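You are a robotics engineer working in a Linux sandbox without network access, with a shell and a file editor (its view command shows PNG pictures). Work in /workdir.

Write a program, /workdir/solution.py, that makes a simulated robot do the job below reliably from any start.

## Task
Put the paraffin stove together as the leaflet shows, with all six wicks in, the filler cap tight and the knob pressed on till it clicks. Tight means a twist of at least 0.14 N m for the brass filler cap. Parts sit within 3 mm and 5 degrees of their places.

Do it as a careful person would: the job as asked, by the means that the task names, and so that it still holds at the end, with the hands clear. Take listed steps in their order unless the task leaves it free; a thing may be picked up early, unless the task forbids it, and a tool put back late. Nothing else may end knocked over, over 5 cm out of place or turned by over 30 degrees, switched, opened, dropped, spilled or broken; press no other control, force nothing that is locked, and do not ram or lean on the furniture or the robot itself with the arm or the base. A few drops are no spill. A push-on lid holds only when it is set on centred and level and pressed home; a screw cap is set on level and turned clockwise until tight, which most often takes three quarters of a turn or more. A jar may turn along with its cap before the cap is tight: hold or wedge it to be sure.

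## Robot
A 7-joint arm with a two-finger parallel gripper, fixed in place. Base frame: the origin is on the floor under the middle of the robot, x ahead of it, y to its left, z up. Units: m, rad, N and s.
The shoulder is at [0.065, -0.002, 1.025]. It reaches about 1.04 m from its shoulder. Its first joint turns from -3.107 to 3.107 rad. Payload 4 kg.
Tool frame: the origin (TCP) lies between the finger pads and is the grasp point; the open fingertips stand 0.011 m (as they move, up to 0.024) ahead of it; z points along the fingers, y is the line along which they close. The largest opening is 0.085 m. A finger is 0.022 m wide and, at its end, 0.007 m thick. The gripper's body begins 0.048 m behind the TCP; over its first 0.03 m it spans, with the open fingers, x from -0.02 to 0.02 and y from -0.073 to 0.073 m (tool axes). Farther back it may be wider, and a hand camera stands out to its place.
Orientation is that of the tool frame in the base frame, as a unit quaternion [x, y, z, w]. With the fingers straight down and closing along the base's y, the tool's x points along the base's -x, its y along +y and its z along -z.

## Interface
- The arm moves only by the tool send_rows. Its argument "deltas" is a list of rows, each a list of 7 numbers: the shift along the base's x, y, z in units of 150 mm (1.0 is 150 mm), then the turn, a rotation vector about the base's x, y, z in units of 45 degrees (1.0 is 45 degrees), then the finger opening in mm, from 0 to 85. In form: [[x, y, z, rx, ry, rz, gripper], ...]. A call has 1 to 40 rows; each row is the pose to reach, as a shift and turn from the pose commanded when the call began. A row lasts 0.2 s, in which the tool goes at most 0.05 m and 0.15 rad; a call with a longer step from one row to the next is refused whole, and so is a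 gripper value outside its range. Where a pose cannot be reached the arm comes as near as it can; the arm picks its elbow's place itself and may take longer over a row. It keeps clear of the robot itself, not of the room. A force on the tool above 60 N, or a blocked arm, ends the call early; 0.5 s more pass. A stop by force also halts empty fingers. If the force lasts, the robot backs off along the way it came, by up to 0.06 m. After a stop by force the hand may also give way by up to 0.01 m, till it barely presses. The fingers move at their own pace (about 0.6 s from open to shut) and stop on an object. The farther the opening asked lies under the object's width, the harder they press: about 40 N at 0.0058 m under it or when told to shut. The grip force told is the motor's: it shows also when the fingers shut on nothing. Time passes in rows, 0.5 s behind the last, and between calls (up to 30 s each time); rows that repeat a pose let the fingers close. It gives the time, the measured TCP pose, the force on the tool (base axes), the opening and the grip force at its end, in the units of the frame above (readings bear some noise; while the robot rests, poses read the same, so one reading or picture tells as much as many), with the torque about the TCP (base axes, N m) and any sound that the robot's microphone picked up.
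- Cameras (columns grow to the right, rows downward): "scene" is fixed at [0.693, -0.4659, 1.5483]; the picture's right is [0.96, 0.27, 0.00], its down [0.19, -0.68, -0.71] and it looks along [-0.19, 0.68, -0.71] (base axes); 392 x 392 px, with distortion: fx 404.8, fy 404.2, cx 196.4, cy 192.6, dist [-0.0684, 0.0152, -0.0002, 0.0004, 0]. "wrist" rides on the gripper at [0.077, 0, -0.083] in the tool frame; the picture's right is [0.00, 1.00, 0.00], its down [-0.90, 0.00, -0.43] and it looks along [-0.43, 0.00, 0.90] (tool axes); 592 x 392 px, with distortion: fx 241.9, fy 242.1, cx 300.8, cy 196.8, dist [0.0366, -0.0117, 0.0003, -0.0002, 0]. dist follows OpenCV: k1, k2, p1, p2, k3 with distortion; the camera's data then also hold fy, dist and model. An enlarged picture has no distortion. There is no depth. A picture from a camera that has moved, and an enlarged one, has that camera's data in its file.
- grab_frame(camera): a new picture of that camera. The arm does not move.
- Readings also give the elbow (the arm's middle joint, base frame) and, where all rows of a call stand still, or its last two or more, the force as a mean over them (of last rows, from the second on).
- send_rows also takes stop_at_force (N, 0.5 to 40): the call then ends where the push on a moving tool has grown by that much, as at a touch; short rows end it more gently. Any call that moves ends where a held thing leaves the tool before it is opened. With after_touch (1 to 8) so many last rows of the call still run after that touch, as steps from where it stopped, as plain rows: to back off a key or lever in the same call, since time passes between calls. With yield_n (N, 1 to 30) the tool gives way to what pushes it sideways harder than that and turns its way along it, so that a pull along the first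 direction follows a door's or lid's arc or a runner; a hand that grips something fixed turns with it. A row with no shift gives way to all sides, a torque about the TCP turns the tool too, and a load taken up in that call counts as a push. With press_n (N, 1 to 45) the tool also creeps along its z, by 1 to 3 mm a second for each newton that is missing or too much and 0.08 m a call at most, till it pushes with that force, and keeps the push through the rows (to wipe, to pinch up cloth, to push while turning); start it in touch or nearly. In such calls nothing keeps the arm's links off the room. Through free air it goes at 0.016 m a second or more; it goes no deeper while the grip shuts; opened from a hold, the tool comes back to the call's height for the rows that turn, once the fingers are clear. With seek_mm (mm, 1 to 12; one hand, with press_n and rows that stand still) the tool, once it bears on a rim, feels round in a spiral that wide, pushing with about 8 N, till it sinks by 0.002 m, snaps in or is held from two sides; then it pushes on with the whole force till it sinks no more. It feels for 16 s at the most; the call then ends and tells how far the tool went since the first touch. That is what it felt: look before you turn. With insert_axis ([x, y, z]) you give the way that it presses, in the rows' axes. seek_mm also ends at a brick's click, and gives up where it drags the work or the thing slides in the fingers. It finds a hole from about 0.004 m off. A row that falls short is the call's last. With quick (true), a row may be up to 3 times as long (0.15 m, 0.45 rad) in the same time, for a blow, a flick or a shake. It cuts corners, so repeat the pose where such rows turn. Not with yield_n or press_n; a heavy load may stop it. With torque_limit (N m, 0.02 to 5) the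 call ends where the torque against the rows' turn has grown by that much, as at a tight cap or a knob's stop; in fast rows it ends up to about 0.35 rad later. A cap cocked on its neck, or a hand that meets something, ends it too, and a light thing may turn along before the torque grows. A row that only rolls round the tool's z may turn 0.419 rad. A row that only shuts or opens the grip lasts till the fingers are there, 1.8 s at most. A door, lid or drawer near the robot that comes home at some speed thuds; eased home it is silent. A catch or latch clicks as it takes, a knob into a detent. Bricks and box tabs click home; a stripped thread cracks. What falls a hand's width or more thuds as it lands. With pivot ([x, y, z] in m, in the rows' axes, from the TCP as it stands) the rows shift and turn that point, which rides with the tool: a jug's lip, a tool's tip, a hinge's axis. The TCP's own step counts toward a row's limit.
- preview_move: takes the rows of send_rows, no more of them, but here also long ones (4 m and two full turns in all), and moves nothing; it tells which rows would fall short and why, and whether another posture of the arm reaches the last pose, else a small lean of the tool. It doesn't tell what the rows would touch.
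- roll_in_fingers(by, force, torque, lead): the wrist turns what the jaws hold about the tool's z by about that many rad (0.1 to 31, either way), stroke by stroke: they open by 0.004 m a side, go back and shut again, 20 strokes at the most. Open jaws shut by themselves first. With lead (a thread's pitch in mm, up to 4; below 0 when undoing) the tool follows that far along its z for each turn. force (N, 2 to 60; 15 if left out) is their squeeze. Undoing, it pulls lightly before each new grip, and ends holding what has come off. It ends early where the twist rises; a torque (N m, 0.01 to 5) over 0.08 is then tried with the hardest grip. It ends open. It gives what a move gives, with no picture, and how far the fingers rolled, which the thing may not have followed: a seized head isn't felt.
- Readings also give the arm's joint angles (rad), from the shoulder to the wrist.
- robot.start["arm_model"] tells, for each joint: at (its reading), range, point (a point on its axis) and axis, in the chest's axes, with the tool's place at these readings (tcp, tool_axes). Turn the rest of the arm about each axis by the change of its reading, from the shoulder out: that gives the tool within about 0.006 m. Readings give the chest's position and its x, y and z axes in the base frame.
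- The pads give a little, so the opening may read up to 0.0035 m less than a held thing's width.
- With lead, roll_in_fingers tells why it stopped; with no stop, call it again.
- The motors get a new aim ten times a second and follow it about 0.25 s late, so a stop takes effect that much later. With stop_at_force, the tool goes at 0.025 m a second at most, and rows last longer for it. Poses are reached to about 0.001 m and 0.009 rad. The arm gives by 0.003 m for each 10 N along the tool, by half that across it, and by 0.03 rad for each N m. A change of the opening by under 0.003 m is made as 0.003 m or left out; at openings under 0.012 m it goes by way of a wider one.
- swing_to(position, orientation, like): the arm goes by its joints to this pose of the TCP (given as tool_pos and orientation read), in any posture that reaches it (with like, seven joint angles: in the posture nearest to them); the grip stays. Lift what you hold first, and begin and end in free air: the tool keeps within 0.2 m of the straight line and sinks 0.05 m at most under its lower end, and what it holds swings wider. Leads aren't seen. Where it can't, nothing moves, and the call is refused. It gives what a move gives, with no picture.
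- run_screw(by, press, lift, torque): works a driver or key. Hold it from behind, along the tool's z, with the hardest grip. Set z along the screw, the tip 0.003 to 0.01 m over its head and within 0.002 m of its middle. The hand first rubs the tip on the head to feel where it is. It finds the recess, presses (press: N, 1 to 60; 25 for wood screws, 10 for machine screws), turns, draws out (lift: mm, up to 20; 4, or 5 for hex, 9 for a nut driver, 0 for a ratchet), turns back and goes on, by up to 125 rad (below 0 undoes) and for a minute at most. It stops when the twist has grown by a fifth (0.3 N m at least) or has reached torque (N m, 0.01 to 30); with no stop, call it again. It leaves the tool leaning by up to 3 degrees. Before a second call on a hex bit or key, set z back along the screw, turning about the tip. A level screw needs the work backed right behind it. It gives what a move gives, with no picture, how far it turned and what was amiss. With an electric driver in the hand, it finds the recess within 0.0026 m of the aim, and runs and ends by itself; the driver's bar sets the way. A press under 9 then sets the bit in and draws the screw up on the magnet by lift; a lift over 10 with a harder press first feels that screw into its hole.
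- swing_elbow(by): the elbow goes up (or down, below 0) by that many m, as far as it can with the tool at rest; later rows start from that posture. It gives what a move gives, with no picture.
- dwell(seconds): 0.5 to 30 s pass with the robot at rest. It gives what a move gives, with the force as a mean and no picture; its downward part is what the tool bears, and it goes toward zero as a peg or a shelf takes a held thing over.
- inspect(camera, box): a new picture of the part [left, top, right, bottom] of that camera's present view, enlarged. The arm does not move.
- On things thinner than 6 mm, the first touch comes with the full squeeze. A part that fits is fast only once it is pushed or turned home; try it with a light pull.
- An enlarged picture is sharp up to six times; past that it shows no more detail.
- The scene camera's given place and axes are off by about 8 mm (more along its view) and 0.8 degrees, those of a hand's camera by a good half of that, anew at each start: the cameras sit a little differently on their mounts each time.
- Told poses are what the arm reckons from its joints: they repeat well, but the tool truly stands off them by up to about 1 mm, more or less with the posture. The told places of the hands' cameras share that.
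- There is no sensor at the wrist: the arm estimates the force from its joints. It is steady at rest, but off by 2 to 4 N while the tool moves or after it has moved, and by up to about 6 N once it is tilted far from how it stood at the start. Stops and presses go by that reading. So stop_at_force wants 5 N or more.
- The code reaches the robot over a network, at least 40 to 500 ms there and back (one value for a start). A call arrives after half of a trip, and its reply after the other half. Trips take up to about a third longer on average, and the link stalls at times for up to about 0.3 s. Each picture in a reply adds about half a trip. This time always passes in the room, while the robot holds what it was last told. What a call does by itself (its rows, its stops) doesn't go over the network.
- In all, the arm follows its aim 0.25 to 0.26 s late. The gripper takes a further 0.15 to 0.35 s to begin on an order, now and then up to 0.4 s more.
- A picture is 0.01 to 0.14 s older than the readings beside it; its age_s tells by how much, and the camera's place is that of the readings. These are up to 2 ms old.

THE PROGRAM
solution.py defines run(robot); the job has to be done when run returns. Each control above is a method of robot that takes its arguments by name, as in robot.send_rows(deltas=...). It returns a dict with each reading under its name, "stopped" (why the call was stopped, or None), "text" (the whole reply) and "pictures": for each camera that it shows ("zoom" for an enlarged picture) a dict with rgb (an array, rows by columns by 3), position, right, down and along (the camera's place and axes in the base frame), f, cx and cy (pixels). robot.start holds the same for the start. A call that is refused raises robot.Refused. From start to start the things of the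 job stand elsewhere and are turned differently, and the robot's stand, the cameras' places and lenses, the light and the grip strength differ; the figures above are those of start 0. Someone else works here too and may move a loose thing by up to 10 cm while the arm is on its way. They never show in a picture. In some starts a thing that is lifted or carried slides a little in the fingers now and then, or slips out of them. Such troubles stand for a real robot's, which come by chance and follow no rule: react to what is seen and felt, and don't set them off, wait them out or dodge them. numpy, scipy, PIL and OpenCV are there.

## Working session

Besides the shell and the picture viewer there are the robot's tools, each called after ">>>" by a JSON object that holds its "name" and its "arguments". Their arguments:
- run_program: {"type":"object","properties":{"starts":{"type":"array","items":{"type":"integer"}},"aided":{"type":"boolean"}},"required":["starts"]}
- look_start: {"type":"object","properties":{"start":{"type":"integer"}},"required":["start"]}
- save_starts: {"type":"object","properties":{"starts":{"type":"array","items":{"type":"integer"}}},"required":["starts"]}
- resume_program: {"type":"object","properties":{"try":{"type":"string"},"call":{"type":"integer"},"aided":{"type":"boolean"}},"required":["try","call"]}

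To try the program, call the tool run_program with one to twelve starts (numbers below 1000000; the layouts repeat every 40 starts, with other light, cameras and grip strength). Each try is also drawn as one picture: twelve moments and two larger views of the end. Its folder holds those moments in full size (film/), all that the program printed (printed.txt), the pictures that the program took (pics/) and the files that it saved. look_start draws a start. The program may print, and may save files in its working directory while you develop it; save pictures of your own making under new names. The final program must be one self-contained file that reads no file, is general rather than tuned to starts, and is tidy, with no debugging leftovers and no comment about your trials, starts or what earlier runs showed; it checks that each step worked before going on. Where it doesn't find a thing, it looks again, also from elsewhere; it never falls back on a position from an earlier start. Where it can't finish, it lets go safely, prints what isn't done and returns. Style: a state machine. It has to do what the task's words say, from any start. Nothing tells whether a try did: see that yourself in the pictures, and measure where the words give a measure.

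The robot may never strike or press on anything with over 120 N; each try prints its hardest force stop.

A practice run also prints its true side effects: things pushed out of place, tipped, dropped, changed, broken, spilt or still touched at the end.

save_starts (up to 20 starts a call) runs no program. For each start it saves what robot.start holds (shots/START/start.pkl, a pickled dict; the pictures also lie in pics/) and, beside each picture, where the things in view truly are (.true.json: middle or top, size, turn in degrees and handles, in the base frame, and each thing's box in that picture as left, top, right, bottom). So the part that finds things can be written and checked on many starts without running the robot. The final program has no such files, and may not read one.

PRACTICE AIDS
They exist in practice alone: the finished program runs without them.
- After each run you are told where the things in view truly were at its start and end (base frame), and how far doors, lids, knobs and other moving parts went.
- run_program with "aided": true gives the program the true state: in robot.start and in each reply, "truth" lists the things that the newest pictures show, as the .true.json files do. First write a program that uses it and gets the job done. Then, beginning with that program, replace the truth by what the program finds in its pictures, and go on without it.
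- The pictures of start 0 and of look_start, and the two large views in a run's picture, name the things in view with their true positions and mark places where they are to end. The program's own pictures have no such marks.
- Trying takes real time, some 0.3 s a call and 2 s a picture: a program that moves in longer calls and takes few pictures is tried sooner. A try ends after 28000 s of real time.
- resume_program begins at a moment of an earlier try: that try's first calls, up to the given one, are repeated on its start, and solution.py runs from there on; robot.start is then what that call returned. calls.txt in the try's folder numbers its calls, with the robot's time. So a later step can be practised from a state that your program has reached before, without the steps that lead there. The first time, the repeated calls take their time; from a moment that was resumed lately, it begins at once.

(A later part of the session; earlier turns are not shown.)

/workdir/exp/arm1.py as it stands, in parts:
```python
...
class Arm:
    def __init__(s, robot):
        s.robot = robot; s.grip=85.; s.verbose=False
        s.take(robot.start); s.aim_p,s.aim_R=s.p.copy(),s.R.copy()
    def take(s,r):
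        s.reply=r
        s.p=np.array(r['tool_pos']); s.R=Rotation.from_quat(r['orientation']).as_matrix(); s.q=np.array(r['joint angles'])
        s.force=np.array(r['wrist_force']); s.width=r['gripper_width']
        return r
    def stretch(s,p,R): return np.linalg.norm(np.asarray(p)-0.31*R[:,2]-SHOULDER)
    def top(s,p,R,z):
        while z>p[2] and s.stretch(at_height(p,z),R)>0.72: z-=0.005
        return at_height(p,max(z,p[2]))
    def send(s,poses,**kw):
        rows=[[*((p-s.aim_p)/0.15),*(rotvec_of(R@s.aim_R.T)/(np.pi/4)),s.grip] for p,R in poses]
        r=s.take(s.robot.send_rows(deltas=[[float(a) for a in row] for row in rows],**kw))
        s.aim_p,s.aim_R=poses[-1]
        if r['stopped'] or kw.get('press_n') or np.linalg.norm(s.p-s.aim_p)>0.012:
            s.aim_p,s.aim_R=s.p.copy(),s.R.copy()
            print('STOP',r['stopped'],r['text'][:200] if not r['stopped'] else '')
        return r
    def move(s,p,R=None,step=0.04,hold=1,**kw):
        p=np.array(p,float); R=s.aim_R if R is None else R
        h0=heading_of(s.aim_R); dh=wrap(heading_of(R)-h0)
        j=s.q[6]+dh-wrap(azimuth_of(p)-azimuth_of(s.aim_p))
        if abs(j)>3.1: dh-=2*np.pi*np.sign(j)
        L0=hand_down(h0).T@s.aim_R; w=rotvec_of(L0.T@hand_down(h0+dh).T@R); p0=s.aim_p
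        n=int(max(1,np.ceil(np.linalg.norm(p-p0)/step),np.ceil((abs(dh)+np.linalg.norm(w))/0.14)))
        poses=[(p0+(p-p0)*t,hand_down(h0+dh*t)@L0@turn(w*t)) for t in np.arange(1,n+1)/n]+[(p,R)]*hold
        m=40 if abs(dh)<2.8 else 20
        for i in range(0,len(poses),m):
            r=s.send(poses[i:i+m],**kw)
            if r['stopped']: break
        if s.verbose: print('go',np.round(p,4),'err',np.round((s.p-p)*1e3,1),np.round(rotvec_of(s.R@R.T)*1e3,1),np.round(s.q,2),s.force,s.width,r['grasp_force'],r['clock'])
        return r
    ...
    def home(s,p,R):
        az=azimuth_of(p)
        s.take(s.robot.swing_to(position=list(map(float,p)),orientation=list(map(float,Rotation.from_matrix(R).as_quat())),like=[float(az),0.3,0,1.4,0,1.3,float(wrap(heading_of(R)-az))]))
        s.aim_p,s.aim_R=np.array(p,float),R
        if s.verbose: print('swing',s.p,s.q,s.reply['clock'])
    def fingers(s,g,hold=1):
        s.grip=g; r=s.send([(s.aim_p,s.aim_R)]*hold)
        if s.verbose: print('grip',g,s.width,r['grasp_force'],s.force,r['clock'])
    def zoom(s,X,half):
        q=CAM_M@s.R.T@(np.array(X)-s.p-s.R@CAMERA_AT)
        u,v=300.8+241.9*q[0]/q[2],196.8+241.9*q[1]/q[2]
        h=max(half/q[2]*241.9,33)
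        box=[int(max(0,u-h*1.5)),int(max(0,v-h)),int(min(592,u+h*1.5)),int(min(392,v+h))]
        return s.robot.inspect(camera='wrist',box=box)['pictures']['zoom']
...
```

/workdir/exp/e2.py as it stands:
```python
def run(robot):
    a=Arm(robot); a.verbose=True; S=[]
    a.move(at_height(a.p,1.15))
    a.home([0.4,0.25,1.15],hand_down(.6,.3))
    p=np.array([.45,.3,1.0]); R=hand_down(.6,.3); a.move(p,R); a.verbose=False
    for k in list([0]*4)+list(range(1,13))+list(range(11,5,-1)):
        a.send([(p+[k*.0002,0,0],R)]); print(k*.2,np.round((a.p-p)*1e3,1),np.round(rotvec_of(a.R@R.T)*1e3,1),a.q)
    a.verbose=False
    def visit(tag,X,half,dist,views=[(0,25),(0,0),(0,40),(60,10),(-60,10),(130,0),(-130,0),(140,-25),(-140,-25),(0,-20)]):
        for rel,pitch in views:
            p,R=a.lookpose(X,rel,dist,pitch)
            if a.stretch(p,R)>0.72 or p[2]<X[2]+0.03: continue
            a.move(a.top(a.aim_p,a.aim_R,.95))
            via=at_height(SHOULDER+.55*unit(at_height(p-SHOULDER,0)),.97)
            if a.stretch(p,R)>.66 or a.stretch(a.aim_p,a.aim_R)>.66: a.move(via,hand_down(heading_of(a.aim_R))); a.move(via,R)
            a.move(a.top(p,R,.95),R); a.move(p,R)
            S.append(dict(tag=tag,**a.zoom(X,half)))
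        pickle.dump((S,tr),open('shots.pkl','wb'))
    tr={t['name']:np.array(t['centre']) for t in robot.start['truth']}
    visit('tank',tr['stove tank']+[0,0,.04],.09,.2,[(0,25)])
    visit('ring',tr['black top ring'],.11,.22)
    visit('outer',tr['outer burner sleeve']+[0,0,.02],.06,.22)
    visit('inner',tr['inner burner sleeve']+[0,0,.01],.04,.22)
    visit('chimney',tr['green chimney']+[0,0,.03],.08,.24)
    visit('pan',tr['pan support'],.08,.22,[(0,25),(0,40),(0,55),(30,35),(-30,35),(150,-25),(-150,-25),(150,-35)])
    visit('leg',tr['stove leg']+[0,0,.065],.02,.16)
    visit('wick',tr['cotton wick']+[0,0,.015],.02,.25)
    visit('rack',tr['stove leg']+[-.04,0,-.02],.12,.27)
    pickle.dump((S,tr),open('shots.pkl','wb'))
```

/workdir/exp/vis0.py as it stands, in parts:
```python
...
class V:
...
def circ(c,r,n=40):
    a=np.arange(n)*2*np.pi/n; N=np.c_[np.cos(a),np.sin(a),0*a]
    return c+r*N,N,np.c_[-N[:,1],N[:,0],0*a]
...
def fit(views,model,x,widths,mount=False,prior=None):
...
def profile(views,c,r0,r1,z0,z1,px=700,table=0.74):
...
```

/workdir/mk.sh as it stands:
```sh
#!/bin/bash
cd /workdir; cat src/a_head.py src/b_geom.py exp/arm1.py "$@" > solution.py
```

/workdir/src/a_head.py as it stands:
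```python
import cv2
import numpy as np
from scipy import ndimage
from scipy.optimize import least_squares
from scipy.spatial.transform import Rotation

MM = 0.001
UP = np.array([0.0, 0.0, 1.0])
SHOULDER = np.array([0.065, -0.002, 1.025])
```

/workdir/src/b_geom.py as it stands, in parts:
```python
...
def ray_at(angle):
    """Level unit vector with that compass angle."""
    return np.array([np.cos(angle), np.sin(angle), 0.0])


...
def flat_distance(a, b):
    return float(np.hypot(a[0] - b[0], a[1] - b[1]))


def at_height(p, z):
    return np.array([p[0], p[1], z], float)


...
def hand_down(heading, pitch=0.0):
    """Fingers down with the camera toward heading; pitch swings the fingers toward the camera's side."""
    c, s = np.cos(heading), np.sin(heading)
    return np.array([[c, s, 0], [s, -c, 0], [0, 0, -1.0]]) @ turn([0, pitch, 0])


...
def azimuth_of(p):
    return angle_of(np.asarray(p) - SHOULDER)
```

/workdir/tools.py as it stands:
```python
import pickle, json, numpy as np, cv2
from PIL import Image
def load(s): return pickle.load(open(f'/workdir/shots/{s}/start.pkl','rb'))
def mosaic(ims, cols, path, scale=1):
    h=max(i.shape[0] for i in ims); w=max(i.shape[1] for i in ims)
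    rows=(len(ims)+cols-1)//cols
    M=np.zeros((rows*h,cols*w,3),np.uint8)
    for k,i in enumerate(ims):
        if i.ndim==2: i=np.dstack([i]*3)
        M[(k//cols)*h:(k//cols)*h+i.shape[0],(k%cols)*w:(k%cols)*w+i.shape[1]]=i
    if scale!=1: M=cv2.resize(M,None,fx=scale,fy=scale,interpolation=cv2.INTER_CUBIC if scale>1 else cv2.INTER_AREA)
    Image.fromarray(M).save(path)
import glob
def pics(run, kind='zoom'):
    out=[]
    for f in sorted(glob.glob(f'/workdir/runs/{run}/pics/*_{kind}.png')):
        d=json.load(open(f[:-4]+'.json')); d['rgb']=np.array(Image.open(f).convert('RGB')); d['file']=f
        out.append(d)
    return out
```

```bash
cd /workdir; head -14 runs/007_start9/printed.txt | cut -c1-130; tail -8 runs/007_start9/calls.txt | tr '\n' ';'; python3 -c "
import pickle,numpy as np
S,tr=pickle.load(open('runs/007_start9/shots.pkl','rb')); print([(s['tag'],np.round(s['position'],2).tolist()) for s in S])"; ls runs/007_start9/pics | tr '\n' ' '; ls -la runs/007_start9
```

```text
go [ 4.401e-01 -7.000e-04  1.150e+00] err [0.3 0.2 0.8] [ 0. -2.  0.] [-0.88  0.54 -1.58  1.32  0.56  1.79  2.57] [ 2.6 -0.4 -1.8]
swing [0.4    0.25   1.1502] [ 0.257  0.054 -0.41   1.52   0.044  1.272 -0.063] 9.5
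go [0.45 0.3  1.  ] err [0.3 0.3 0.2] [-2.8 -1.5  5.3] [ 0.36  0.31 -0.4   1.72  0.21  0.85 -0.24] [ 1.8 -0.7  0.1] 0.0852 0.1 11.
0.0 [ 0.2  0.3 -0.1] [-2.8 -1.5  5.3] [ 0.365  0.309 -0.396  1.719  0.209  0.846 -0.237]
0.0 [0.2 0.3 0. ] [-2.8 -1.5  5.3] [ 0.365  0.309 -0.396  1.719  0.209  0.846 -0.237]
0.0 [0.2 0.3 0. ] [-2.8 -1.5  5.3] [ 0.365  0.309 -0.396  1.719  0.209  0.846 -0.237]
0.0 [0.2 0.3 0. ] [-2.8 -1.5  5.3] [ 0.365  0.309 -0.396  1.719  0.209  0.846 -0.237]
0.2 [0.2 0.3 0. ] [-2.8 -1.5  5.3] [ 0.365  0.309 -0.396  1.719  0.209  0.846 -0.237]
0.4 [0.2 0.3 0. ] [-2.8 -1.5  5.3] [ 0.365  0.309 -0.396  1.719  0.209  0.846 -0.237]
0.6000000000000001 [0.2 0.3 0. ] [-2.8 -1.5  5.3] [ 0.365  0.309 -0.396  1.719  0.209  0.846 -0.237]
0.8 [ 1.1  0.1 -0.1] [-2.8 -1.5  5.3] [ 0.365  0.311 -0.396  1.716  0.209  0.846 -0.236]
1.0 [ 1.1  0.2 -0.1] [-2.8 -1.5  5.3] [ 0.365  0.311 -0.396  1.717  0.209  0.846 -0.236]
1.2000000000000002 [1.1 0.2 0. ] [-2.8 -1.5  5.3] [ 0.365  0.311 -0.396  1.717  0.209  0.846 -0.236]
1.4000000000000001 [ 1.1  0.2 -0.1] [-2.8 -1.5  5.3] [ 0.365  0.311 -0.396  1.717  0.209  0.846 -0.236]
65 90.4 s send_rows;66 95.1 s send_rows;67 99.3 s send_rows;68 100.7 s send_rows;69 102.1 s send_rows;70 102.2 s inspect;71 103.6 s send_rows;72 109.1 s send_rows;[('tank', [0.51, 0.36, 1.03])]
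000_scene.json 000_scene.png 000_wrist.json 000_wrist.png 034_zoom.json 034_zoom.png 039_zoom.json 039_zoom.png 043_zoom.json 043_zoom.png 051_zoom.json 051_zoom.png 058_zoom.json 058_zoom.png 067_zoom.json 067_zoom.png 076_zoom.json 076_zoom.png 085_zoom.json 085_zoom.png total 2048
drwxr-xr-x 4 agent agent    4096 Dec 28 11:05 .
drwxr-xr-x 8 agent agent    4096 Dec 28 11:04 ..
-rw-r--r-- 1 agent agent    1417 Jan  1  1970 calls.txt
drwxr-xr-x 2 agent agent    4096 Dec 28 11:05 film
-rw-r--r-- 1 agent agent 1360960 Jan  1  1970 film.png
drwxr-xr-x 2 agent agent    4096 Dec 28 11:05 pics
-rw-r--r-- 1 agent agent    3630 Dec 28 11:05 printed.txt
-rw-r--r-- 1 agent agent  699215 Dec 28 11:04 shots.pkl
-rw-r--r-- 1 agent agent    6762 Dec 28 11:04 solution.py
```

```bash
cd /workdir; python3 - <<'EOF'
s=open('exp/arm1.py').read()
s=s.replace("            s.aim_p,s.aim_R=s.p.copy(),s.R.copy()\n            print('STOP',r['stopped'],r['text'][:200] if not r['stopped'] else '')","            s.aim_p,s.aim_R=s.p.copy(),s.R.copy(); s.short=True\n            if s.verbose or not r['stopped']: print('STOP',r['stopped'],s.q,s.extra())")
s=s.replace("        s.aim_p,s.aim_R=poses[-1]\n","        s.aim_p,s.aim_R=poses[-1]; s.short=False\n")
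s=s.replace("if r['stopped']: break","if s.short: break")
s=s.replace("    def top(s,p,R,z):","""    def extra(s):
        return [l for l in s.reply['text'].split('\\n') if l.split(':')[0] not in ('clock','tool_pos','orientation','wrist_force','moment','gripper_width','grasp_force','joint angles','elbow','chest position','chest axes','mean force')]
    def top(s,p,R,z):""")
open('exp/arm1.py','w').write(s)
s=open('exp/e2.py').read()
i=s.index("    p=np.array([.45,.3,1.0])"); j=s.index("    def visit")
s=s[:i]+"    a.verbose=False\n"+s[j:]
s=s.replace("[(0,25),(0,0),(0,40),(60,10),(-60,10),(130,0),(-130,0),(140,-25),(-140,-25),(0,-20)]","[(-110,-20),(-60,10),(0,25),(0,0),(0,40),(60,10),(110,0),(120,-25),(0,-20)]")
s=s.replace("[(0,25),(0,40),(0,55),(30,35),(-30,35),(150,-25),(-150,-25),(150,-35)]","[(0,25),(0,40),(0,55),(30,35),(-30,35),(0,70),(50,50),(-50,50)]")
s=s.replace("visit('tank',tr['stove tank']+[0,0,.04],.09,.2,[(0,25)])","visit('tank',tr['stove tank']+[0,0,.04],.09,.2)")
open('exp/e2.py','w').write(s)
EOF
./mk.sh exp/e2.py
```

```text
(no output)
```

>>> {"name": "run_program", "arguments": {"starts": [9], "aided": true}}

```text
start 9: the program ran to its end; ended at 505 s after 356 calls; force stops 0; side effects: none; picture: runs/008_start9/film.png
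truly, at the start (base frame, m): stove tank middle [0.513, 0.357, 0.79], turned -45.0 degrees; cotton wick middle [0.15, 0.55, 0.772], turned -31.0 degrees; cotton wick middle [0.186, 0.529, 0.772], turned -31.0 degrees; cotton wick middle [0.222, 0.507, 0.772], turned -31.0 degrees; cotton wick middle [0.258, 0.485, 0.772], turned -31.0 degrees; cotton wick middle [0.172, 0.588, 0.772], turned -31.0 degrees; stove leg middle [0.244, 0.545, 0.818], turned -31.0 degrees; stove leg middle [0.28, 0.523, 0.818], turned -31.0 degrees; stove leg middle [0.316, 0.501, 0.818], turned -31.0 degrees; inner burner sleeve middle [0.602, 0.059, 0.77], turned 116.0 degrees; outer burner sleeve middle [0.531, 0.14, 0.775], turned 48.0 degrees; green chimney middle [0.419, 0.535, 0.787], turned -45.0 degrees; black top ring middle [0.742, 0.163, 0.748], turned -45.0 degrees; pan support middle [0.392, 0.769, 0.755], turned 122.0 degrees; brass filler cap middle [0.725, -0.026, 0.748], turned -64.0 degrees; red wick knob middle [0.651, -0.017, 0.749], turned 7.0 degrees
truly, at the end (base frame, m): stove tank middle [0.513, 0.357, 0.79], turned -45.0 degrees; cotton wick middle [0.15, 0.55, 0.772], turned -31.0 degrees; cotton wick middle [0.186, 0.529, 0.772], turned -31.0 degrees; cotton wick middle [0.222, 0.507, 0.772], turned -31.0 degrees; cotton wick middle [0.258, 0.485, 0.772], turned -31.0 degrees; cotton wick middle [0.294, 0.464, 0.772], turned -31.0 degrees; cotton wick middle [0.172, 0.588, 0.772], turned -31.0 degrees; stove leg middle [0.244, 0.545, 0.818], turned -31.0 degrees; stove leg middle [0.28, 0.523, 0.818], turned -30.0 degrees; stove leg middle [0.316, 0.501, 0.818], turned -31.0 degrees; inner burner sleeve middle [0.602, 0.059, 0.77], turned 116.0 degrees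; outer burner sleeve middle [0.531, 0.14, 0.775], turned 48.0 degrees; green chimney middle [0.419, 0.535, 0.787], turned -45.0 degrees; black top ring middle [0.742, 0.163, 0.748], turned -45.0 degrees; pan support middle [0.392, 0.769, 0.755], turned 122.0 degrees; red wick knob middle [0.651, -0.017, 0.749], turned 7.0 degrees
go [ 4.401e-01 -7.000e-04  1.150e+00] err [-0.2 -0.2  0. ] [ 0. -2.  0.] [-0.89  0.54 -1.58  1.33  0.56  1.78  2.57] [ 2.2 -0.6 -1.6] 0.0852 0.0 1.2
swing [0.3996 0.2499 1.1503] [ 0.316  0.051 -0.342  1.52   0.035  1.274 -0.059] 9.5
STOP None [ 0.386  1.15   0.229  0.298 -0.017  2.051  0.504] ['out of reach, approached as far as the arm can: row 12 (row 12: joint 6 at its end (1 is at the shoulder); short by 0.002 m and 0.07 rad)', "joints allow a turn about the tool's z of: [3.665, -2.618]"]
```

```bash
cd /workdir; cat > exp/m3.py <<'EOF'
exec(open('/workdir/exp/vis0.py').read())
np.set_printoptions(precision=2,suppress=True,linewidth=200)
S,tr=pickle.load(open('runs/008_start9/shots.pkl','rb'))
G={}
for s in S: G.setdefault(s['tag'],[]).append(V(s))
z6=[V(d) for d in pics('006_start9')]
G['knob']=z6[9:18]; G['cap']=z6[18:27]
def tank(x):
    c=np.array([x[0],x[1],x[3]]); yaw=x[2]*10; cs=[]
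    for k in range(6): cs.append((*circ(c+.033*ray_at(yaw+k*np.pi/3)+UP*.085,.00856,16),'R',-1))
    for k in range(3): cs.append((*circ(c+.082*ray_at(yaw+np.pi/2+k*2*np.pi/3)+UP*.085,.00796,24),'G',1))
    cs.append((*circ(c+.084*ray_at(yaw-np.pi/2)+UP*.1,.0087,32),'R',1))
    return cs
x,e=fit(G['tank']+z6[:9],tank,[.513,.357,np.radians(-4.5),.74],[.006,.004,.003,.002,.001,.001],mount=True,prior=lambda x:x[-1]*np.ones(1000))
print(x*1e3,V.mount*1e3,e); tz=x[3]; np.save('tmp/mount9.npy',V.mount)
if __name__=='__main__':
  ims=[]
  for tag,name,r,z,ch,pol,win in [('knob','red wick knob',.013,.018,'warm',-1,(.005,.02,0,.025)),('cap','brass filler cap',.0155,.017,'warm',-1,(.005,.02,0,.025)),
      ('ring','black top ring',.061,.002,'L',-1,(.05,.11,-.005,.025)),('outer','outer burner sleeve',.0425,.07,'L',1,(.035,.05,.06,.08)),('inner','inner burner sleeve',.022,.06,'L',-1,(.012,.03,.045,.07)),
      ('chimney','green chimney',.0555,.095,'G',1,(.048,.065,.085,.105)),('pan','pan support',.07,.01,'L',-1,(.04,.08,-.005,.035)),('leg','stove leg',.009,.14,'L',0,(0,.014,.125,.16)),('wick','cotton wick',.004,.059,'warm',1,(0,.01,.045,.065))]:
    c0=tr[name]
    y,e=fit(G[tag],lambda y:[(*circ(np.array([y[0],y[1],y[2]]),y[3],48),ch,pol)],[c0[0],c0[1],tz+z,r],[.002,.001,.0007])
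    print(tag,len(G[tag]),(y[:2]-c0[:2])*1e3,(y[2]-tz)*1e3,y[3]*1e3,e)
    ims.append(profile(G[tag],y,*win,px=330 if tag!='ring' else 500,table=tz))
  def row(ims):
    return np.hstack([np.pad(i,((0,335-i.shape[0]),(0,5),(0,0))) for i in ims])
  mosaic([row(ims[:4]),row(ims[4:])],1,'tmp/m.png')
  mosaic([G['pan'][0].rgb,G['pan'][5].rgb,G['ring'][2].rgb,G['leg'][0].rgb,G['leg'][-1].rgb,G['wick'][-1].rgb,G['rack'][2].rgb,G['rack'][3].rgb,G['inner'][3].rgb],3,'tmp/m2.png',.9)
EOF
time python3 exp/m3.py
```

```text
[513.68 357.67 -78.65 740.5 ] [ 1.12  4.12 -3.45 -5.21 -4.06  9.03  0.  ] 0.10786413005446074
knob 9 [0.66 0.55] 16.52035763255877 13.966798075406638 0.14942440350341485
[(12.4, 18.2, 0.9), (13.9, 0.1, 0.58), (13.9, 16.7, 1.0), (14.0, 13.8, 0.61), (14.6, 6.9, 0.46), (14.8, 3.6, 0.46)]
cap 9 [1.09 0.45] 15.76058566601446 16.349619823383158 0.22842741389977364
[(14.8, 17.0, 1.0), (15.9, 16.0, 0.77), (16.1, 12.7, 0.52), (16.1, 13.7, 0.58), (16.3, 0.4, 0.57), (16.7, 14.2, 0.59), (16.8, 13.4, 0.54)]
ring 7 [1.61 0.05] 0.17772969351659285 61.89365039992792 0.17139810970408303
[(61.9, 1.1, 1.0), (101.4, 16.6, 0.68), (104.8, 16.4, 0.86)]
outer 9 [1.45 0.03] 69.91993329913493 41.64673647454617 0.19123600574050054
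[(37.8, 75.1, 0.44), (39.3, 66.8, 0.46), (39.5, 63.7, 0.42), (40.1, 78.6, 0.42), (41.2, 65.2, 0.47), (41.3, 62.5, 0.42), (41.5, 69.9, 0.97), (41.6, 76.0, 0.42), (41.8, 66.5, 0.45), (42.9, 64.6, 0.43), (44.4, 70.1, 1.0), (46.3, 60.4, 0.42)]
inner 9 [0.65 0.85] 59.186754795187426 22.181708632460094 0.21712445762456486
[(22.0, 60.2, 1.0), (22.6, 58.9, 1.0), (23.0, 56.4, 0.8), (23.1, 51.7, 0.49), (23.3, 49.5, 0.47), (23.4, 48.0, 0.45)]
chimney 8 [0.64 1.12] 94.92968145493475 56.10895387029993 0.14382950364623984
[(56.1, 94.8, 0.97), (59.0, 94.8, 1.0)]
pan 8 [1.18 0.92] 10.226518806792374 71.0318263349038 0.16512662380522095
[(52.7, 10.6, 1.0), (53.2, 1.4, 0.5), (71.0, 10.6, 0.88)]
leg 9 [1.31 0.81] 139.9280154069974 8.953759695946689 0.10078800591770075
[(1.0, 152.0, 0.85), (4.0, 140.1, 0.66), (4.0, 143.8, 0.66), (8.9, 140.0, 1.0), (9.1, 137.2, 0.52)]
wick 8 [1.65 1.24] 58.856057396977526 4.516465339212511 0.16667666951746243
[(4.4, 58.4, 1.0), (4.9, 56.4, 0.88), (5.2, 45.1, 0.56), (5.2, 46.8, 0.57), (5.2, 49.4, 0.54), (5.2, 50.8, 0.58)]
real	0m11.871s
user	0m11.777s
sys	0m1.091s
```

View /workdir/tmp/m.png

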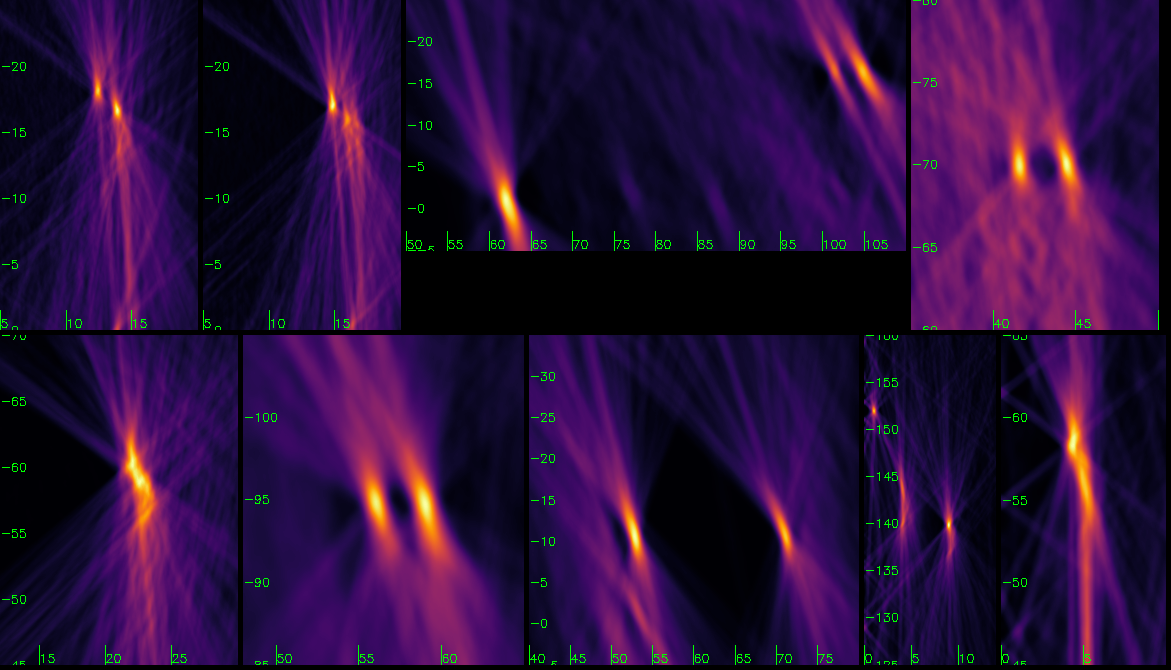

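View /workdir/tmp/m2.png

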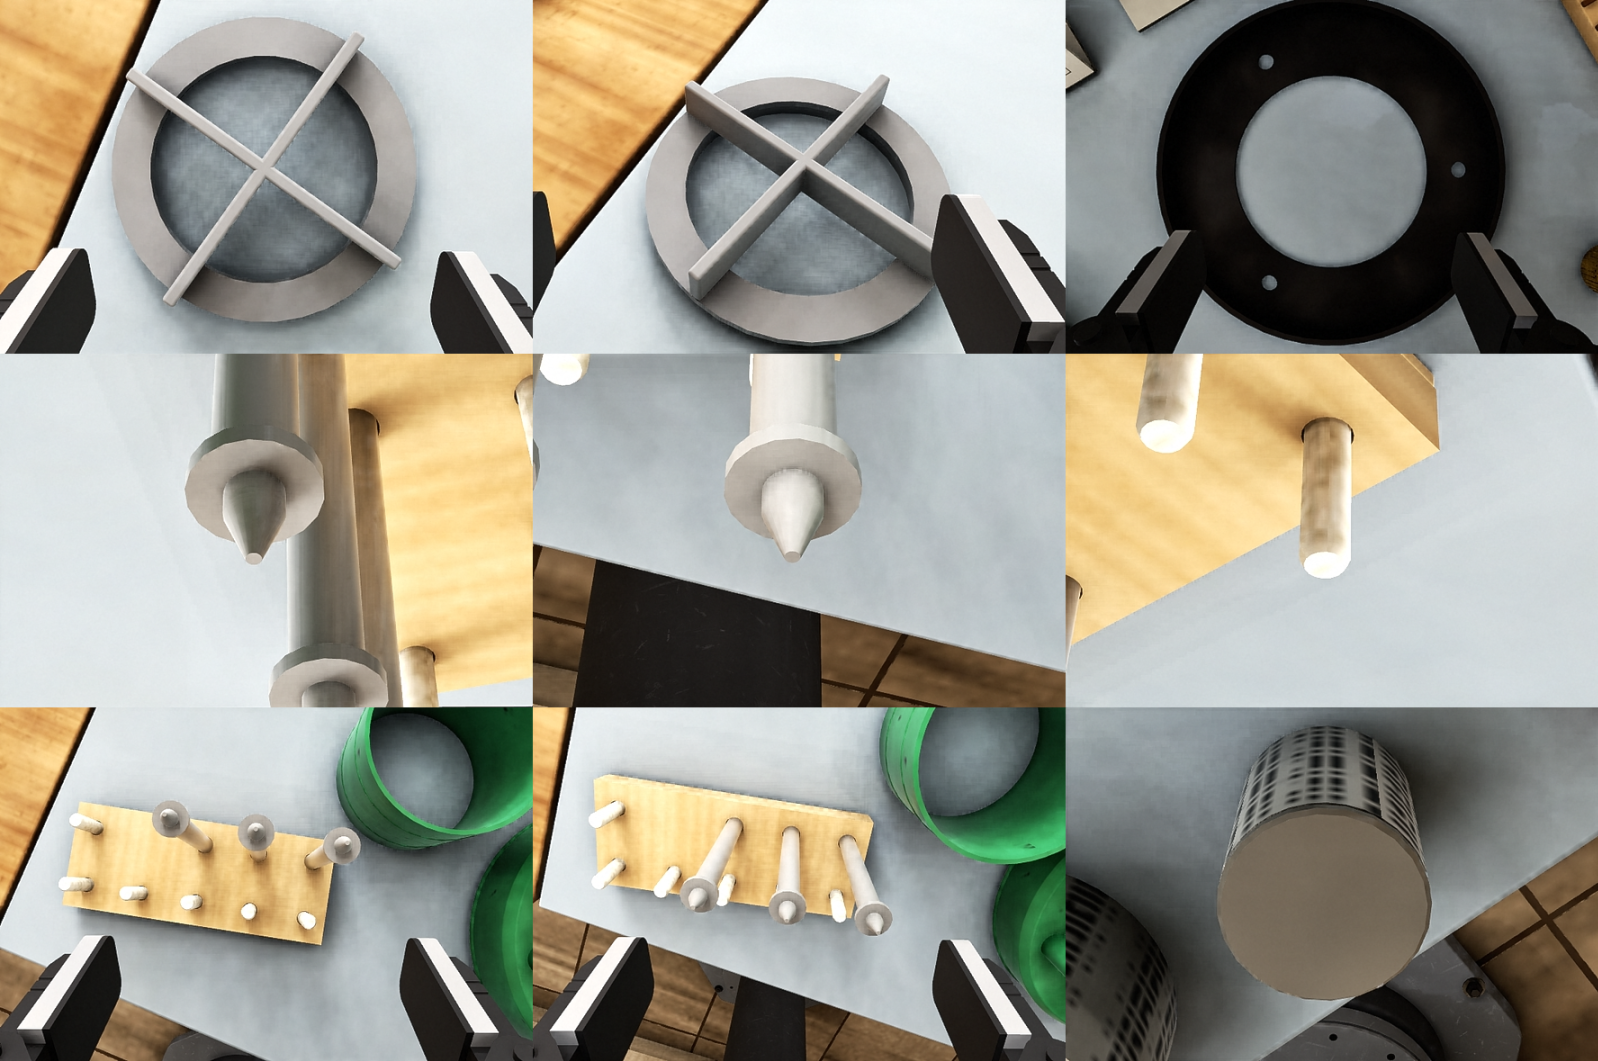

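```bash
cd /workdir
cat > exp/phys.py <<'EOF'
TZ=.7405; TC=np.array([.51368,.35767,TZ]); YAW=np.radians(-45.06); rad=np.radians
def tankp(r,a,z): return TC+r*MM*ray_at(YAW+rad(a))+UP*z*MM
def tip(w): return np.sqrt(.0575**2-(.037-(.0854-w)/2)**2)-.033
def tcp_for(point,R,w,low):
    """TCP such that the pad's centre line passes over point's xy near the tip, lowest corner at z=low"""
    t=tip(w); z=low+t*-R[2,2]+.011*abs(R[2,0])
    return np.array([*(point[:2]-(R[:,2]*(t-.009))[:2]),z])
def truth(a,name,near=None):
    r=a.robot.grab_frame(camera='scene'); T=[t for t in r['truth'] if name in t['name']]
    r=a.robot.grab_frame(camera='wrist'); T+=[t for t in r['truth'] if name in t['name']]
    if near is not None: T=sorted(T,key=lambda t:flat_distance(t['centre'],near))
    print('   TRUTH',name,[(t['centre'],t['yaw'],t['tilt'],t['foot_top_z']) for t in T[:1]])
def say(a,tag): print(tag,'z %.1f'%((a.p[2]-TZ)*1e3),'aim %.1f'%((a.aim_p[2]-TZ)*1e3),'F',a.force,a.reply['moment'],'w',a.width,a.reply['grasp_force'],a.reply['stopped'],[e for e in a.extra() if 'joints allow' not in e])
def go(a,p,R,z=.97):
    a.move(a.top(a.aim_p,a.aim_R,z)); a.move(a.top(p,R,z),R); a.move(p,R)
def pick(a,point,R,w,low,open_mm,close_mm=0,lift=.05,z=.97):
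    p=tcp_for(point,R,w,low); a.grip=open_mm
    go(a,p+UP*.05,R,z); a.zoom(point,.04); a.move(p,R,step=.012); a.fingers(close_mm); say(a,'gripped')
    off=a.R.T@(point-a.p)
    a.move(p+UP*lift,R,step=.012); say(a,'lifted'); a.zoom(a.p+a.R@off,.04)
    return off
EOF
cat > exp/e3.py <<'EOF'
def run(robot):
    a=Arm(robot)
    a.move(at_height(a.p,1.15)); a.home([0.4,0.25,1.15],hand_down(.6,.3))
    K=np.array([.65166,-.01645,TZ]); R=hand_down(azimuth_of(K),rad(15))
    off=pick(a,K,R,.028,TZ+.003,44)
    S=tankp(84,30,0); R=hand_down(azimuth_of(S),rad(15))
    go(a,S+UP*.105-R@off,R); a.zoom(S+UP*.1,.03); say(a,'over'); truth(a,'knob')
    for z in (99,97,95,93,91,89,87,85,83,81,79,77):
        a.move(S+UP*z*MM-R@off,R,step=.001); say(a,'knob foot %.1f'%((a.p+a.R@off-S)[2]*1e3))
        if a.force[2]>45 or a.short: break
    truth(a,'knob'); a.fingers(40); a.move(a.aim_p+UP*.05,step=.01); truth(a,'knob'); a.zoom(S+UP*.1,.03); truth(a,'tank')
    K=np.array([.7261,-.0255,TZ]); R=hand_down(azimuth_of(K),rad(0))
    off=pick(a,K,R,.032,TZ+.003,48)
    S=tankp(84,-90,0); R=hand_down(azimuth_of(S)+rad(90),rad(0))
    a.move(a.aim_p+[-.08,0,.1])
    go(a,S+UP*.105-R@off,R); a.zoom(S+UP*.1,.03); say(a,'over'); truth(a,'cap')
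    for z in (100,98,96,94,92,90,88):
        a.move(S+UP*z*MM-R@off,R,step=.001); say(a,'cap foot %.1f'%((a.p+a.R@off-S)[2]*1e3))
        if a.force[2]>6 or a.short: break
    truth(a,'cap')
    for k in range(3):
        r=a.take(robot.roll_in_fingers(by=6.3,force=20,torque=.25,lead=2)); a.aim_p,a.aim_R=a.p.copy(),a.R.copy(); say(a,'roll'); print(r['clock'],a.q); truth(a,'cap'); truth(a,'tank')
    a.grip=45; a.move(a.aim_p+UP*.05,step=.01); a.zoom(S+UP*.1,.03)
EOF
./mk.sh exp/phys.py exp/e3.py
```

```text
(no output)
```

>>> {"name": "run_program", "arguments": {"starts": [9], "aided": true}}

```text
start 9: the program ran to its end; ended at 160 s after 78 calls; force stops 0; side effects: none; picture: runs/009_start9/film.png
truly, at the start (base frame, m): stove tank middle [0.513, 0.357, 0.79], turned -45.0 degrees; cotton wick middle [0.15, 0.55, 0.772], turned -31.0 degrees; cotton wick middle [0.186, 0.529, 0.772], turned -31.0 degrees; cotton wick middle [0.222, 0.507, 0.772], turned -31.0 degrees; cotton wick middle [0.258, 0.485, 0.772], turned -31.0 degrees; cotton wick middle [0.172, 0.588, 0.772], turned -31.0 degrees; stove leg middle [0.244, 0.545, 0.818], turned -31.0 degrees; stove leg middle [0.28, 0.523, 0.818], turned -31.0 degrees; stove leg middle [0.316, 0.501, 0.818], turned -31.0 degrees; inner burner sleeve middle [0.602, 0.059, 0.77], turned 116.0 degrees; outer burner sleeve middle [0.531, 0.14, 0.775], turned 48.0 degrees; green chimney middle [0.419, 0.535, 0.787], turned -45.0 degrees; black top ring middle [0.742, 0.163, 0.748], turned -45.0 degrees; pan support middle [0.392, 0.769, 0.755], turned 122.0 degrees; brass filler cap middle [0.725, -0.026, 0.748], turned -64.0 degrees; red wick knob middle [0.651, -0.017, 0.749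], turned 7.0 degrees
truly, at the end (base frame, m): stove tank middle [0.513, 0.357, 0.79], turned -45.0 degrees; cotton wick middle [0.15, 0.55, 0.772], turned -31.0 degrees; cotton wick middle [0.186, 0.529, 0.772], turned -31.0 degrees; cotton wick middle [0.222, 0.507, 0.772], turned -31.0 degrees; cotton wick middle [0.258, 0.485, 0.772], turned -31.0 degrees; cotton wick middle [0.172, 0.588, 0.772], turned -31.0 degrees; stove leg middle [0.244, 0.545, 0.818], turned -31.0 degrees; stove leg middle [0.28, 0.523, 0.818], turned -31.0 degrees; stove leg middle [0.316, 0.501, 0.818], turned -31.0 degrees; inner burner sleeve middle [0.602, 0.059, 0.77], turned 116.0 degrees; outer burner sleeve middle [0.531, 0.14, 0.775], turned 48.0 degrees; green chimney middle [0.419, 0.535, 0.787], turned -45.0 degrees; black top ring middle [0.742, 0.163, 0.748], turned -45.0 degrees; pan support middle [0.392, 0.769, 0.755], turned 122.0 degrees; brass filler cap middle [0.453, 0.298, 0.837], turned 68.0 degrees; red wick knob middle [0.594, 0.334, 0.838], turned 41.0 degrees
 [3.665, -3.84]"]
knob foot 89.3 z 118.2 aim 118.2 F [-4.  -4.8 15.4] [-0.09, 0.26, 0.16] w 0.0275 44.0 None []
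   TRUTH knob []
STOP None [ 0.501  0.705 -0.096  1.368  0.08   0.808 -0.047] ["joints allow a turn about the tool's z of: [3.665, -3.665]"]
   TRUTH knob []
   TRUTH tank [([0.513, 0.357, 0.79], -45.0, 0, [0.74, 0.84])]
gripped z 26.4 aim 26.6 F [ 1.7  0.4 -2. ] [-0.15, 0.22, -0.06] w 0.0316 44.4 None []
lifted z 76.9 aim 76.6 F [ 2.4 -0.5 -0.3] [-0.08, 0.35, -0.09] w 0.0316 43.7 None []
over z 131.2 aim 131.4 F [ 1.7 -0.1 -2.9] [-0.06, 0.17, 0.01] w 0.0316 43.9 None []
   TRUTH cap [([0.454, 0.298, 0.853], 66.0, 0, [0.845, 0.862])]
cap foot 99.7 z 126.1 aim 126.4 F [ 1.5  0.3 -2.7] [-0.08, 0.12, 0.09] w 0.0316 43.6 None []
cap foot 97.7 z 124.1 aim 124.4 F [ 1.6  0.3 -2.7] [-0.11, 0.31, 0.15] w 0.0316 44.4 None []
cap foot 96.1 z 122.5 aim 122.4 F [ 1.9  0.4 -2.7] [-0.12, 0.35, 0.15] w 0.0316 43.8 None []
cap foot 94.0 z 120.4 aim 120.4 F [ 1.8  0.4 -2.9] [-0.26, 0.24, 0.15] w 0.0316 43.6 None []
cap foot 92.0 z 118.4 aim 118.4 F [ 1.8 -0.2 -2.4] [-0.19, 0.24, 0.14] w 0.0316 43.7 None []
cap foot 92.0 z 118.4 aim 116.4 F [ 1.  -0.8  1.9] [-0.22, 0.25, 0.14] w 0.0316 44.1 None []
cap foot 92.0 z 118.4 aim 114.4 F [ 0.4 -1.8  5.4] [-0.21, 0.33, 0.15] w 0.0316 43.7 None []
   TRUTH cap [([0.454, 0.298, 0.841], 66.0, 0, [0.832, 0.849])]
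roll z 116.4 aim 116.4 F [ 2.2 -0.1 -0.1] [-0.09, 0.28, -0.06] w 0.0476 0.1 None ['fingers rolled: 6.301', 'strokes: 3']
102.7 [ 0.862  0.649  0.342  1.62  -0.253  0.922 -1.356]
   TRUTH cap [([0.454, 0.297, 0.839], 65.0, 0, [0.83, 0.847])]
   TRUTH tank [([0.513, 0.357, 0.79], -45.0, 0, [0.74, 0.84])]
roll z 114.0 aim 114.0 F [ 1.   0.2 -1.1] [-0.18, -0.01, -0.05] w 0.0476 0.0 the twist at the wrist rose to the torque asked for ['fingers rolled: 5.672', 'strokes: 5', 'stopped: the twist at the wrist rose to the torque asked for']
144.4 [ 0.667  0.639  0.023  1.616 -0.003  0.888 -0.513]
   TRUTH cap [([0.453, 0.298, 0.837], 67.0, 0, [0.828, 0.845])]
   TRUTH tank [([0.513, 0.357, 0.79], -45.0, 0, [0.74, 0.84])]
roll z 114.2 aim 114.2 F [1.2 0.2 0.1] [-0.2, 0.17, -0.07] w 0.0473 0.0 the twist at the wrist rose to the torque asked for ['fingers rolled: 0.017', 'strokes: 2', 'stopped: the twist at the wrist rose to the torque asked for']
157.7 [ 0.689  0.637  0.068  1.62  -0.047  0.887 -0.661]
   TRUTH cap [([0.453, 0.298, 0.837], 68.0, 0, [0.828, 0.845])]
   TRUTH tank [([0.513, 0.357, 0.79], -45.0, 0, [0.74, 0.84])]
```

```bash
cd /workdir; head -12 runs/009_start9/printed.txt | cut -c1-200; python3 -c "
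from tools import *
z=pics('009_start9'); print(len(z))
mosaic([a['rgb'] for a in z[:8]],4,'tmp/m.png',.65)"
```

```text
gripped z 28.9 aim 28.9 F [ 1.4 -0.4  0. ] [-0.03, 0.18, 0.26] w 0.0275 44.1 None []
lifted z 79.1 aim 78.9 F [ 2.3  0.  -1.7] [-0.1, 0.21, -0.08] w 0.0275 43.6 None []
over z 133.3 aim 133.9 F [ 1.6 -0.5 -1.4] [-0.11, 0.13, 0.14] w 0.0275 44.2 None []
   TRUTH knob [([0.594, 0.335, 0.853], 41.0, 0, [0.844, 0.862])]
knob foot 98.6 z 127.5 aim 127.9 F [ 2.4 -0.5 -1.7] [0.03, 0.13, 0.3] w 0.0275 43.7 None []
knob foot 96.9 z 125.8 aim 125.9 F [ 2.5 -0.9 -2.1] [0.17, 0.1, 0.46] w 0.0275 43.9 None []
knob foot 95.0 z 123.9 aim 123.9 F [ 2.4 -1.  -1.7] [0.13, 0.21, 0.22] w 0.0275 43.6 None []
knob foot 92.9 z 121.8 aim 121.9 F [ 2.4 -1.1 -1.6] [0.09, 0.26, 0.26] w 0.0275 43.2 None []
knob foot 91.3 z 120.2 aim 119.9 F [ 2.  -1.2 -1.3] [0.07, 0.17, 0.28] w 0.0275 43.6 None []
knob foot 89.6 z 118.5 aim 117.9 F [ 1.9 -1.  -0.9] [-0.01, 0.18, 0.17] w 0.0275 44.0 None []
knob foot 89.5 z 118.4 aim 115.9 F [ 1.2 -1.5  1.7] [-0.02, 0.19, 0.18] w 0.0275 43.9 None []
knob foot 89.5 z 118.4 aim 113.9 F [ 0.  -2.1  4.4] [-0.04, 0.18, 0.17] w 0.0275 43.8 None []
8
```

View /workdir/tmp/m.png

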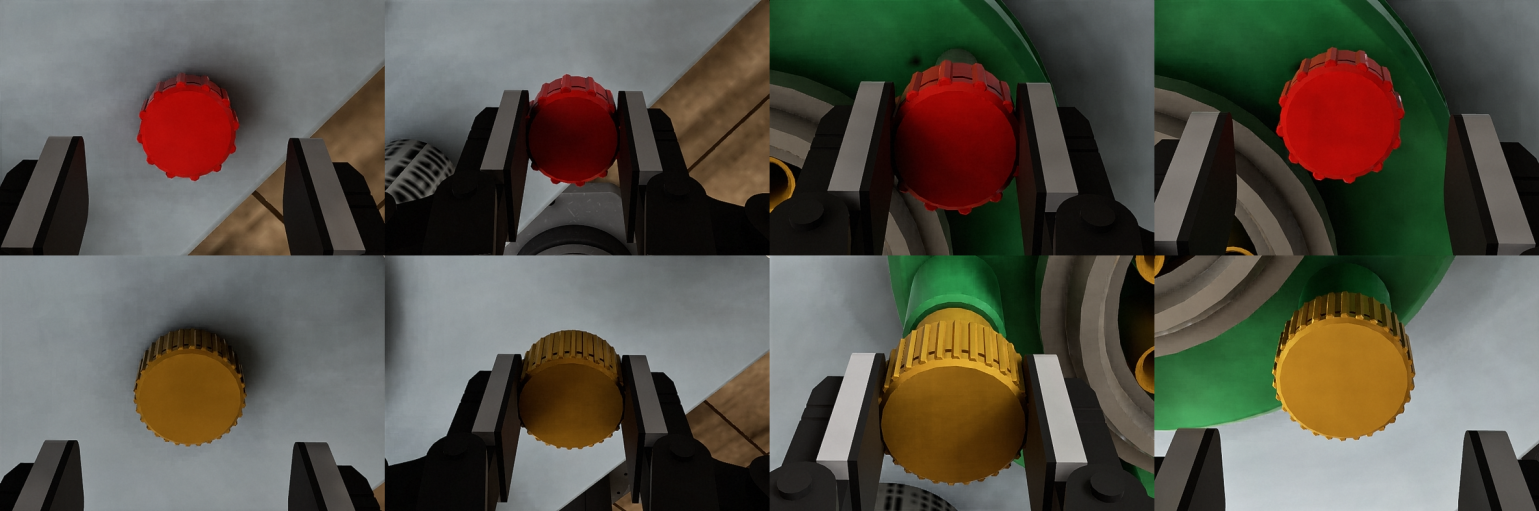

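```bash
cd /workdir; sed -n 12,19p runs/009_start9/printed.txt | cut -c1-200; grep -n -i "click\|sound" runs/009_start9/printed.txt | cut -c1-250; cat runs/009_start9/calls.txt | sed -n 20,45p | tr '\n' ';'
```

```text
knob foot 89.5 z 118.4 aim 113.9 F [ 0.  -2.1  4.4] [-0.04, 0.18, 0.17] w 0.0275 43.8 None []
knob foot 89.4 z 118.3 aim 111.9 F [-0.9 -2.7  7.2] [-0.06, 0.23, 0.16] w 0.0275 43.9 None []
knob foot 89.4 z 118.3 aim 109.9 F [-1.9 -3.6  9.7] [-0.05, 0.26, 0.18] w 0.0275 43.8 None []
knob foot 89.4 z 118.3 aim 107.9 F [-2.9 -4.2 12.7] [-0.09, 0.27, 0.17] w 0.0275 43.7 None []
STOP None [ 0.511  0.752 -0.084  1.415  0.089  0.709 -0.058] ["joints allow a turn about the tool's z of: [3.665, -3.84]"]
knob foot 89.3 z 118.2 aim 118.2 F [-4.  -4.8 15.4] [-0.09, 0.26, 0.16] w 0.0275 44.0 None []
   TRUTH knob []
STOP None [ 0.501  0.705 -0.096  1.368  0.08   0.808 -0.047] ["joints allow a turn about the tool's z of: [3.665, -3.665]"]
20 33.3 s send_rows;21 34.8 s send_rows;22 36.1 s send_rows;23 37.5 s send_rows;24 38.9 s send_rows;25 40.3 s send_rows;26 41.7 s send_rows;27 43.1 s send_rows;28 44.5 s send_rows;29 44.6 s grab_frame;30 44.7 s grab_frame;31 46.5 s send_rows;32 48.4 s send_rows;33 48.5 s grab_frame;34 48.7 s grab_frame;35 48.8 s inspect;36 49.0 s grab_frame;37 49.1 s grab_frame;38 50.3 s send_rows;39 53.3 s send_rows;40 54.9 s send_rows;41 55.1 s inspect;42 57.0 s send_rows;43 58.7 s send_rows;44 60.5 s send_rows;45 60.6 s inspect;
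```

```bash
cd /workdir; sed -i 's/np.linalg.norm(s.p-s.aim_p)>0.012/"out of reach" in r["text"]/; s/if s.verbose or not r\[.stopped.\]: print/if s.verbose: print/' exp/arm1.py; cat >> exp/phys.py <<'EOF'
def sync(a): a.aim_p,a.aim_R=a.p.copy(),a.R.copy()
def lower(a,p,R,limit=5,tag='',step=.003):
    a.move(p,R,step=step,stop_at_force=limit); say(a,tag+' lowered, target z %.1f'%((p[2]-TZ)*1e3))
def leave(a,g,dz=.05):
    a.fingers(g); a.move(a.aim_p+UP*dz,step=.01); sync(a)
EOF
cat > exp/e3.py <<'EOF'
def run(robot):
    a=Arm(robot)
    a.move(at_height(a.p,1.15)); a.home([0.4,0.25,1.15],hand_down(.6,.3))
    K=np.array([.65166,-.01645,TZ]); R=hand_down(azimuth_of(K),rad(15))
    off=pick(a,K,R,.028,TZ+.003,44)
    S=tankp(84,30,0); R=hand_down(azimuth_of(S),rad(15))
    go(a,S+UP*.105-R@off,R)
    lower(a,S+UP*.08-R@off,R,5,'knob')
    for f in (15,22,30,38,45):
        a.send([(a.aim_p,a.aim_R)]*10,press_n=f,insert_axis=[0,0,-1]); say(a,'press %d foot %.1f'%(f,(a.p+a.R@off-S)[2]*1e3))
        if 'click' in a.reply['text']: break
    for k in range(4):
        if a.force[2]<2: break
        a.move(a.aim_p+UP*a.force[2]*.0005); say(a,'unload')
    leave(a,40); a.zoom(S+UP*.1,.03)
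    K=np.array([.7261,-.0255,TZ]); R=hand_down(azimuth_of(K),rad(0))
    off=pick(a,K,R,.032,TZ+.003,48)
    S=tankp(84,-90,0); R=hand_down(azimuth_of(S),rad(0))
    a.move(a.aim_p+[-.08,0,.1])
    go(a,S+UP*.105-R@off,R)
    lower(a,S+UP*.08-R@off,R,5,'cap')
    for tq in (.25,.3):
        r=a.take(robot.roll_in_fingers(by=20,force=20,torque=tq,lead=2)); sync(a); say(a,'roll'); print(r['clock'],a.q); truth(a,'cap'); truth(a,'tank')
    a.grip=48; leave(a,48)
    # wicks
    W=[(.15,.55),(.186,.529),(.222,.507),(.258,.485),(.294,.464),(.172,.588)]
    for k,w in enumerate(W):
        K=np.array([w[0]+.0014,w[1]+.001,TZ+.005]); R=hand_down(rad(59),rad(15))
        off=pick(a,K+UP*.0,R,.01,TZ+.04,22,0,lift=.04)
        S=tankp(33,60*k,0); R=hand_down(azimuth_of(S),rad(15))
        go(a,S+UP*.092-R@off,R); a.zoom(S+UP*.095,.025)
        lower(a,S+UP*.052-R@off,R,5,'wick'); print('foot',(a.p+a.R@off-S)*1e3)
        leave(a,20); truth(a,'wick',S)
    a.zoom(TC+UP*.1,.05)
    K=np.array([.60265,.05985,TZ]); R=hand_down(azimuth_of(K),rad(15))
    off=pick(a,K,R,.046,TZ+.038,62,0); truth(a,'inner')
    S=TC; R=hand_down(azimuth_of(S),rad(15))
    go(a,S+UP*.125-R@off,R,1.0); a.zoom(S+UP*.13,.05)
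    lower(a,S+UP*.08-R@off,R,5,'inner'); print('foot',(a.p+a.R@off-S)*1e3); leave(a,60); truth(a,'inner')
    for name,K,r,h,z in (('outer',[.53245,.14,TZ],.043,.07,.155),('chimney',[.41964,.5361,TZ],.0575,.095,.165)):
        K=np.array(K); hd=azimuth_of(K); R=hand_down(hd,rad(15)); G=K+R[:,1]*r
        off=pick(a,G,R,.003,TZ+h-.02,18,0); off=off-np.array([0,r,0]); truth(a,name); a.zoom(a.p+a.R@off+UP*h,.08)
        R=hand_down(azimuth_of(S),rad(15))
        go(a,S+UP*z-R@off,R,1.02); a.zoom(S+UP*(z+h),.08); truth(a,name)
        lower(a,S+UP*.08-R@off,R,5,name); print('foot',(a.p+a.R@off-S)*1e3); leave(a,14); truth(a,name)
    print('clock',a.reply['clock'])
EOF
./mk.sh exp/phys.py exp/e3.py
```

```text
(no output)
```

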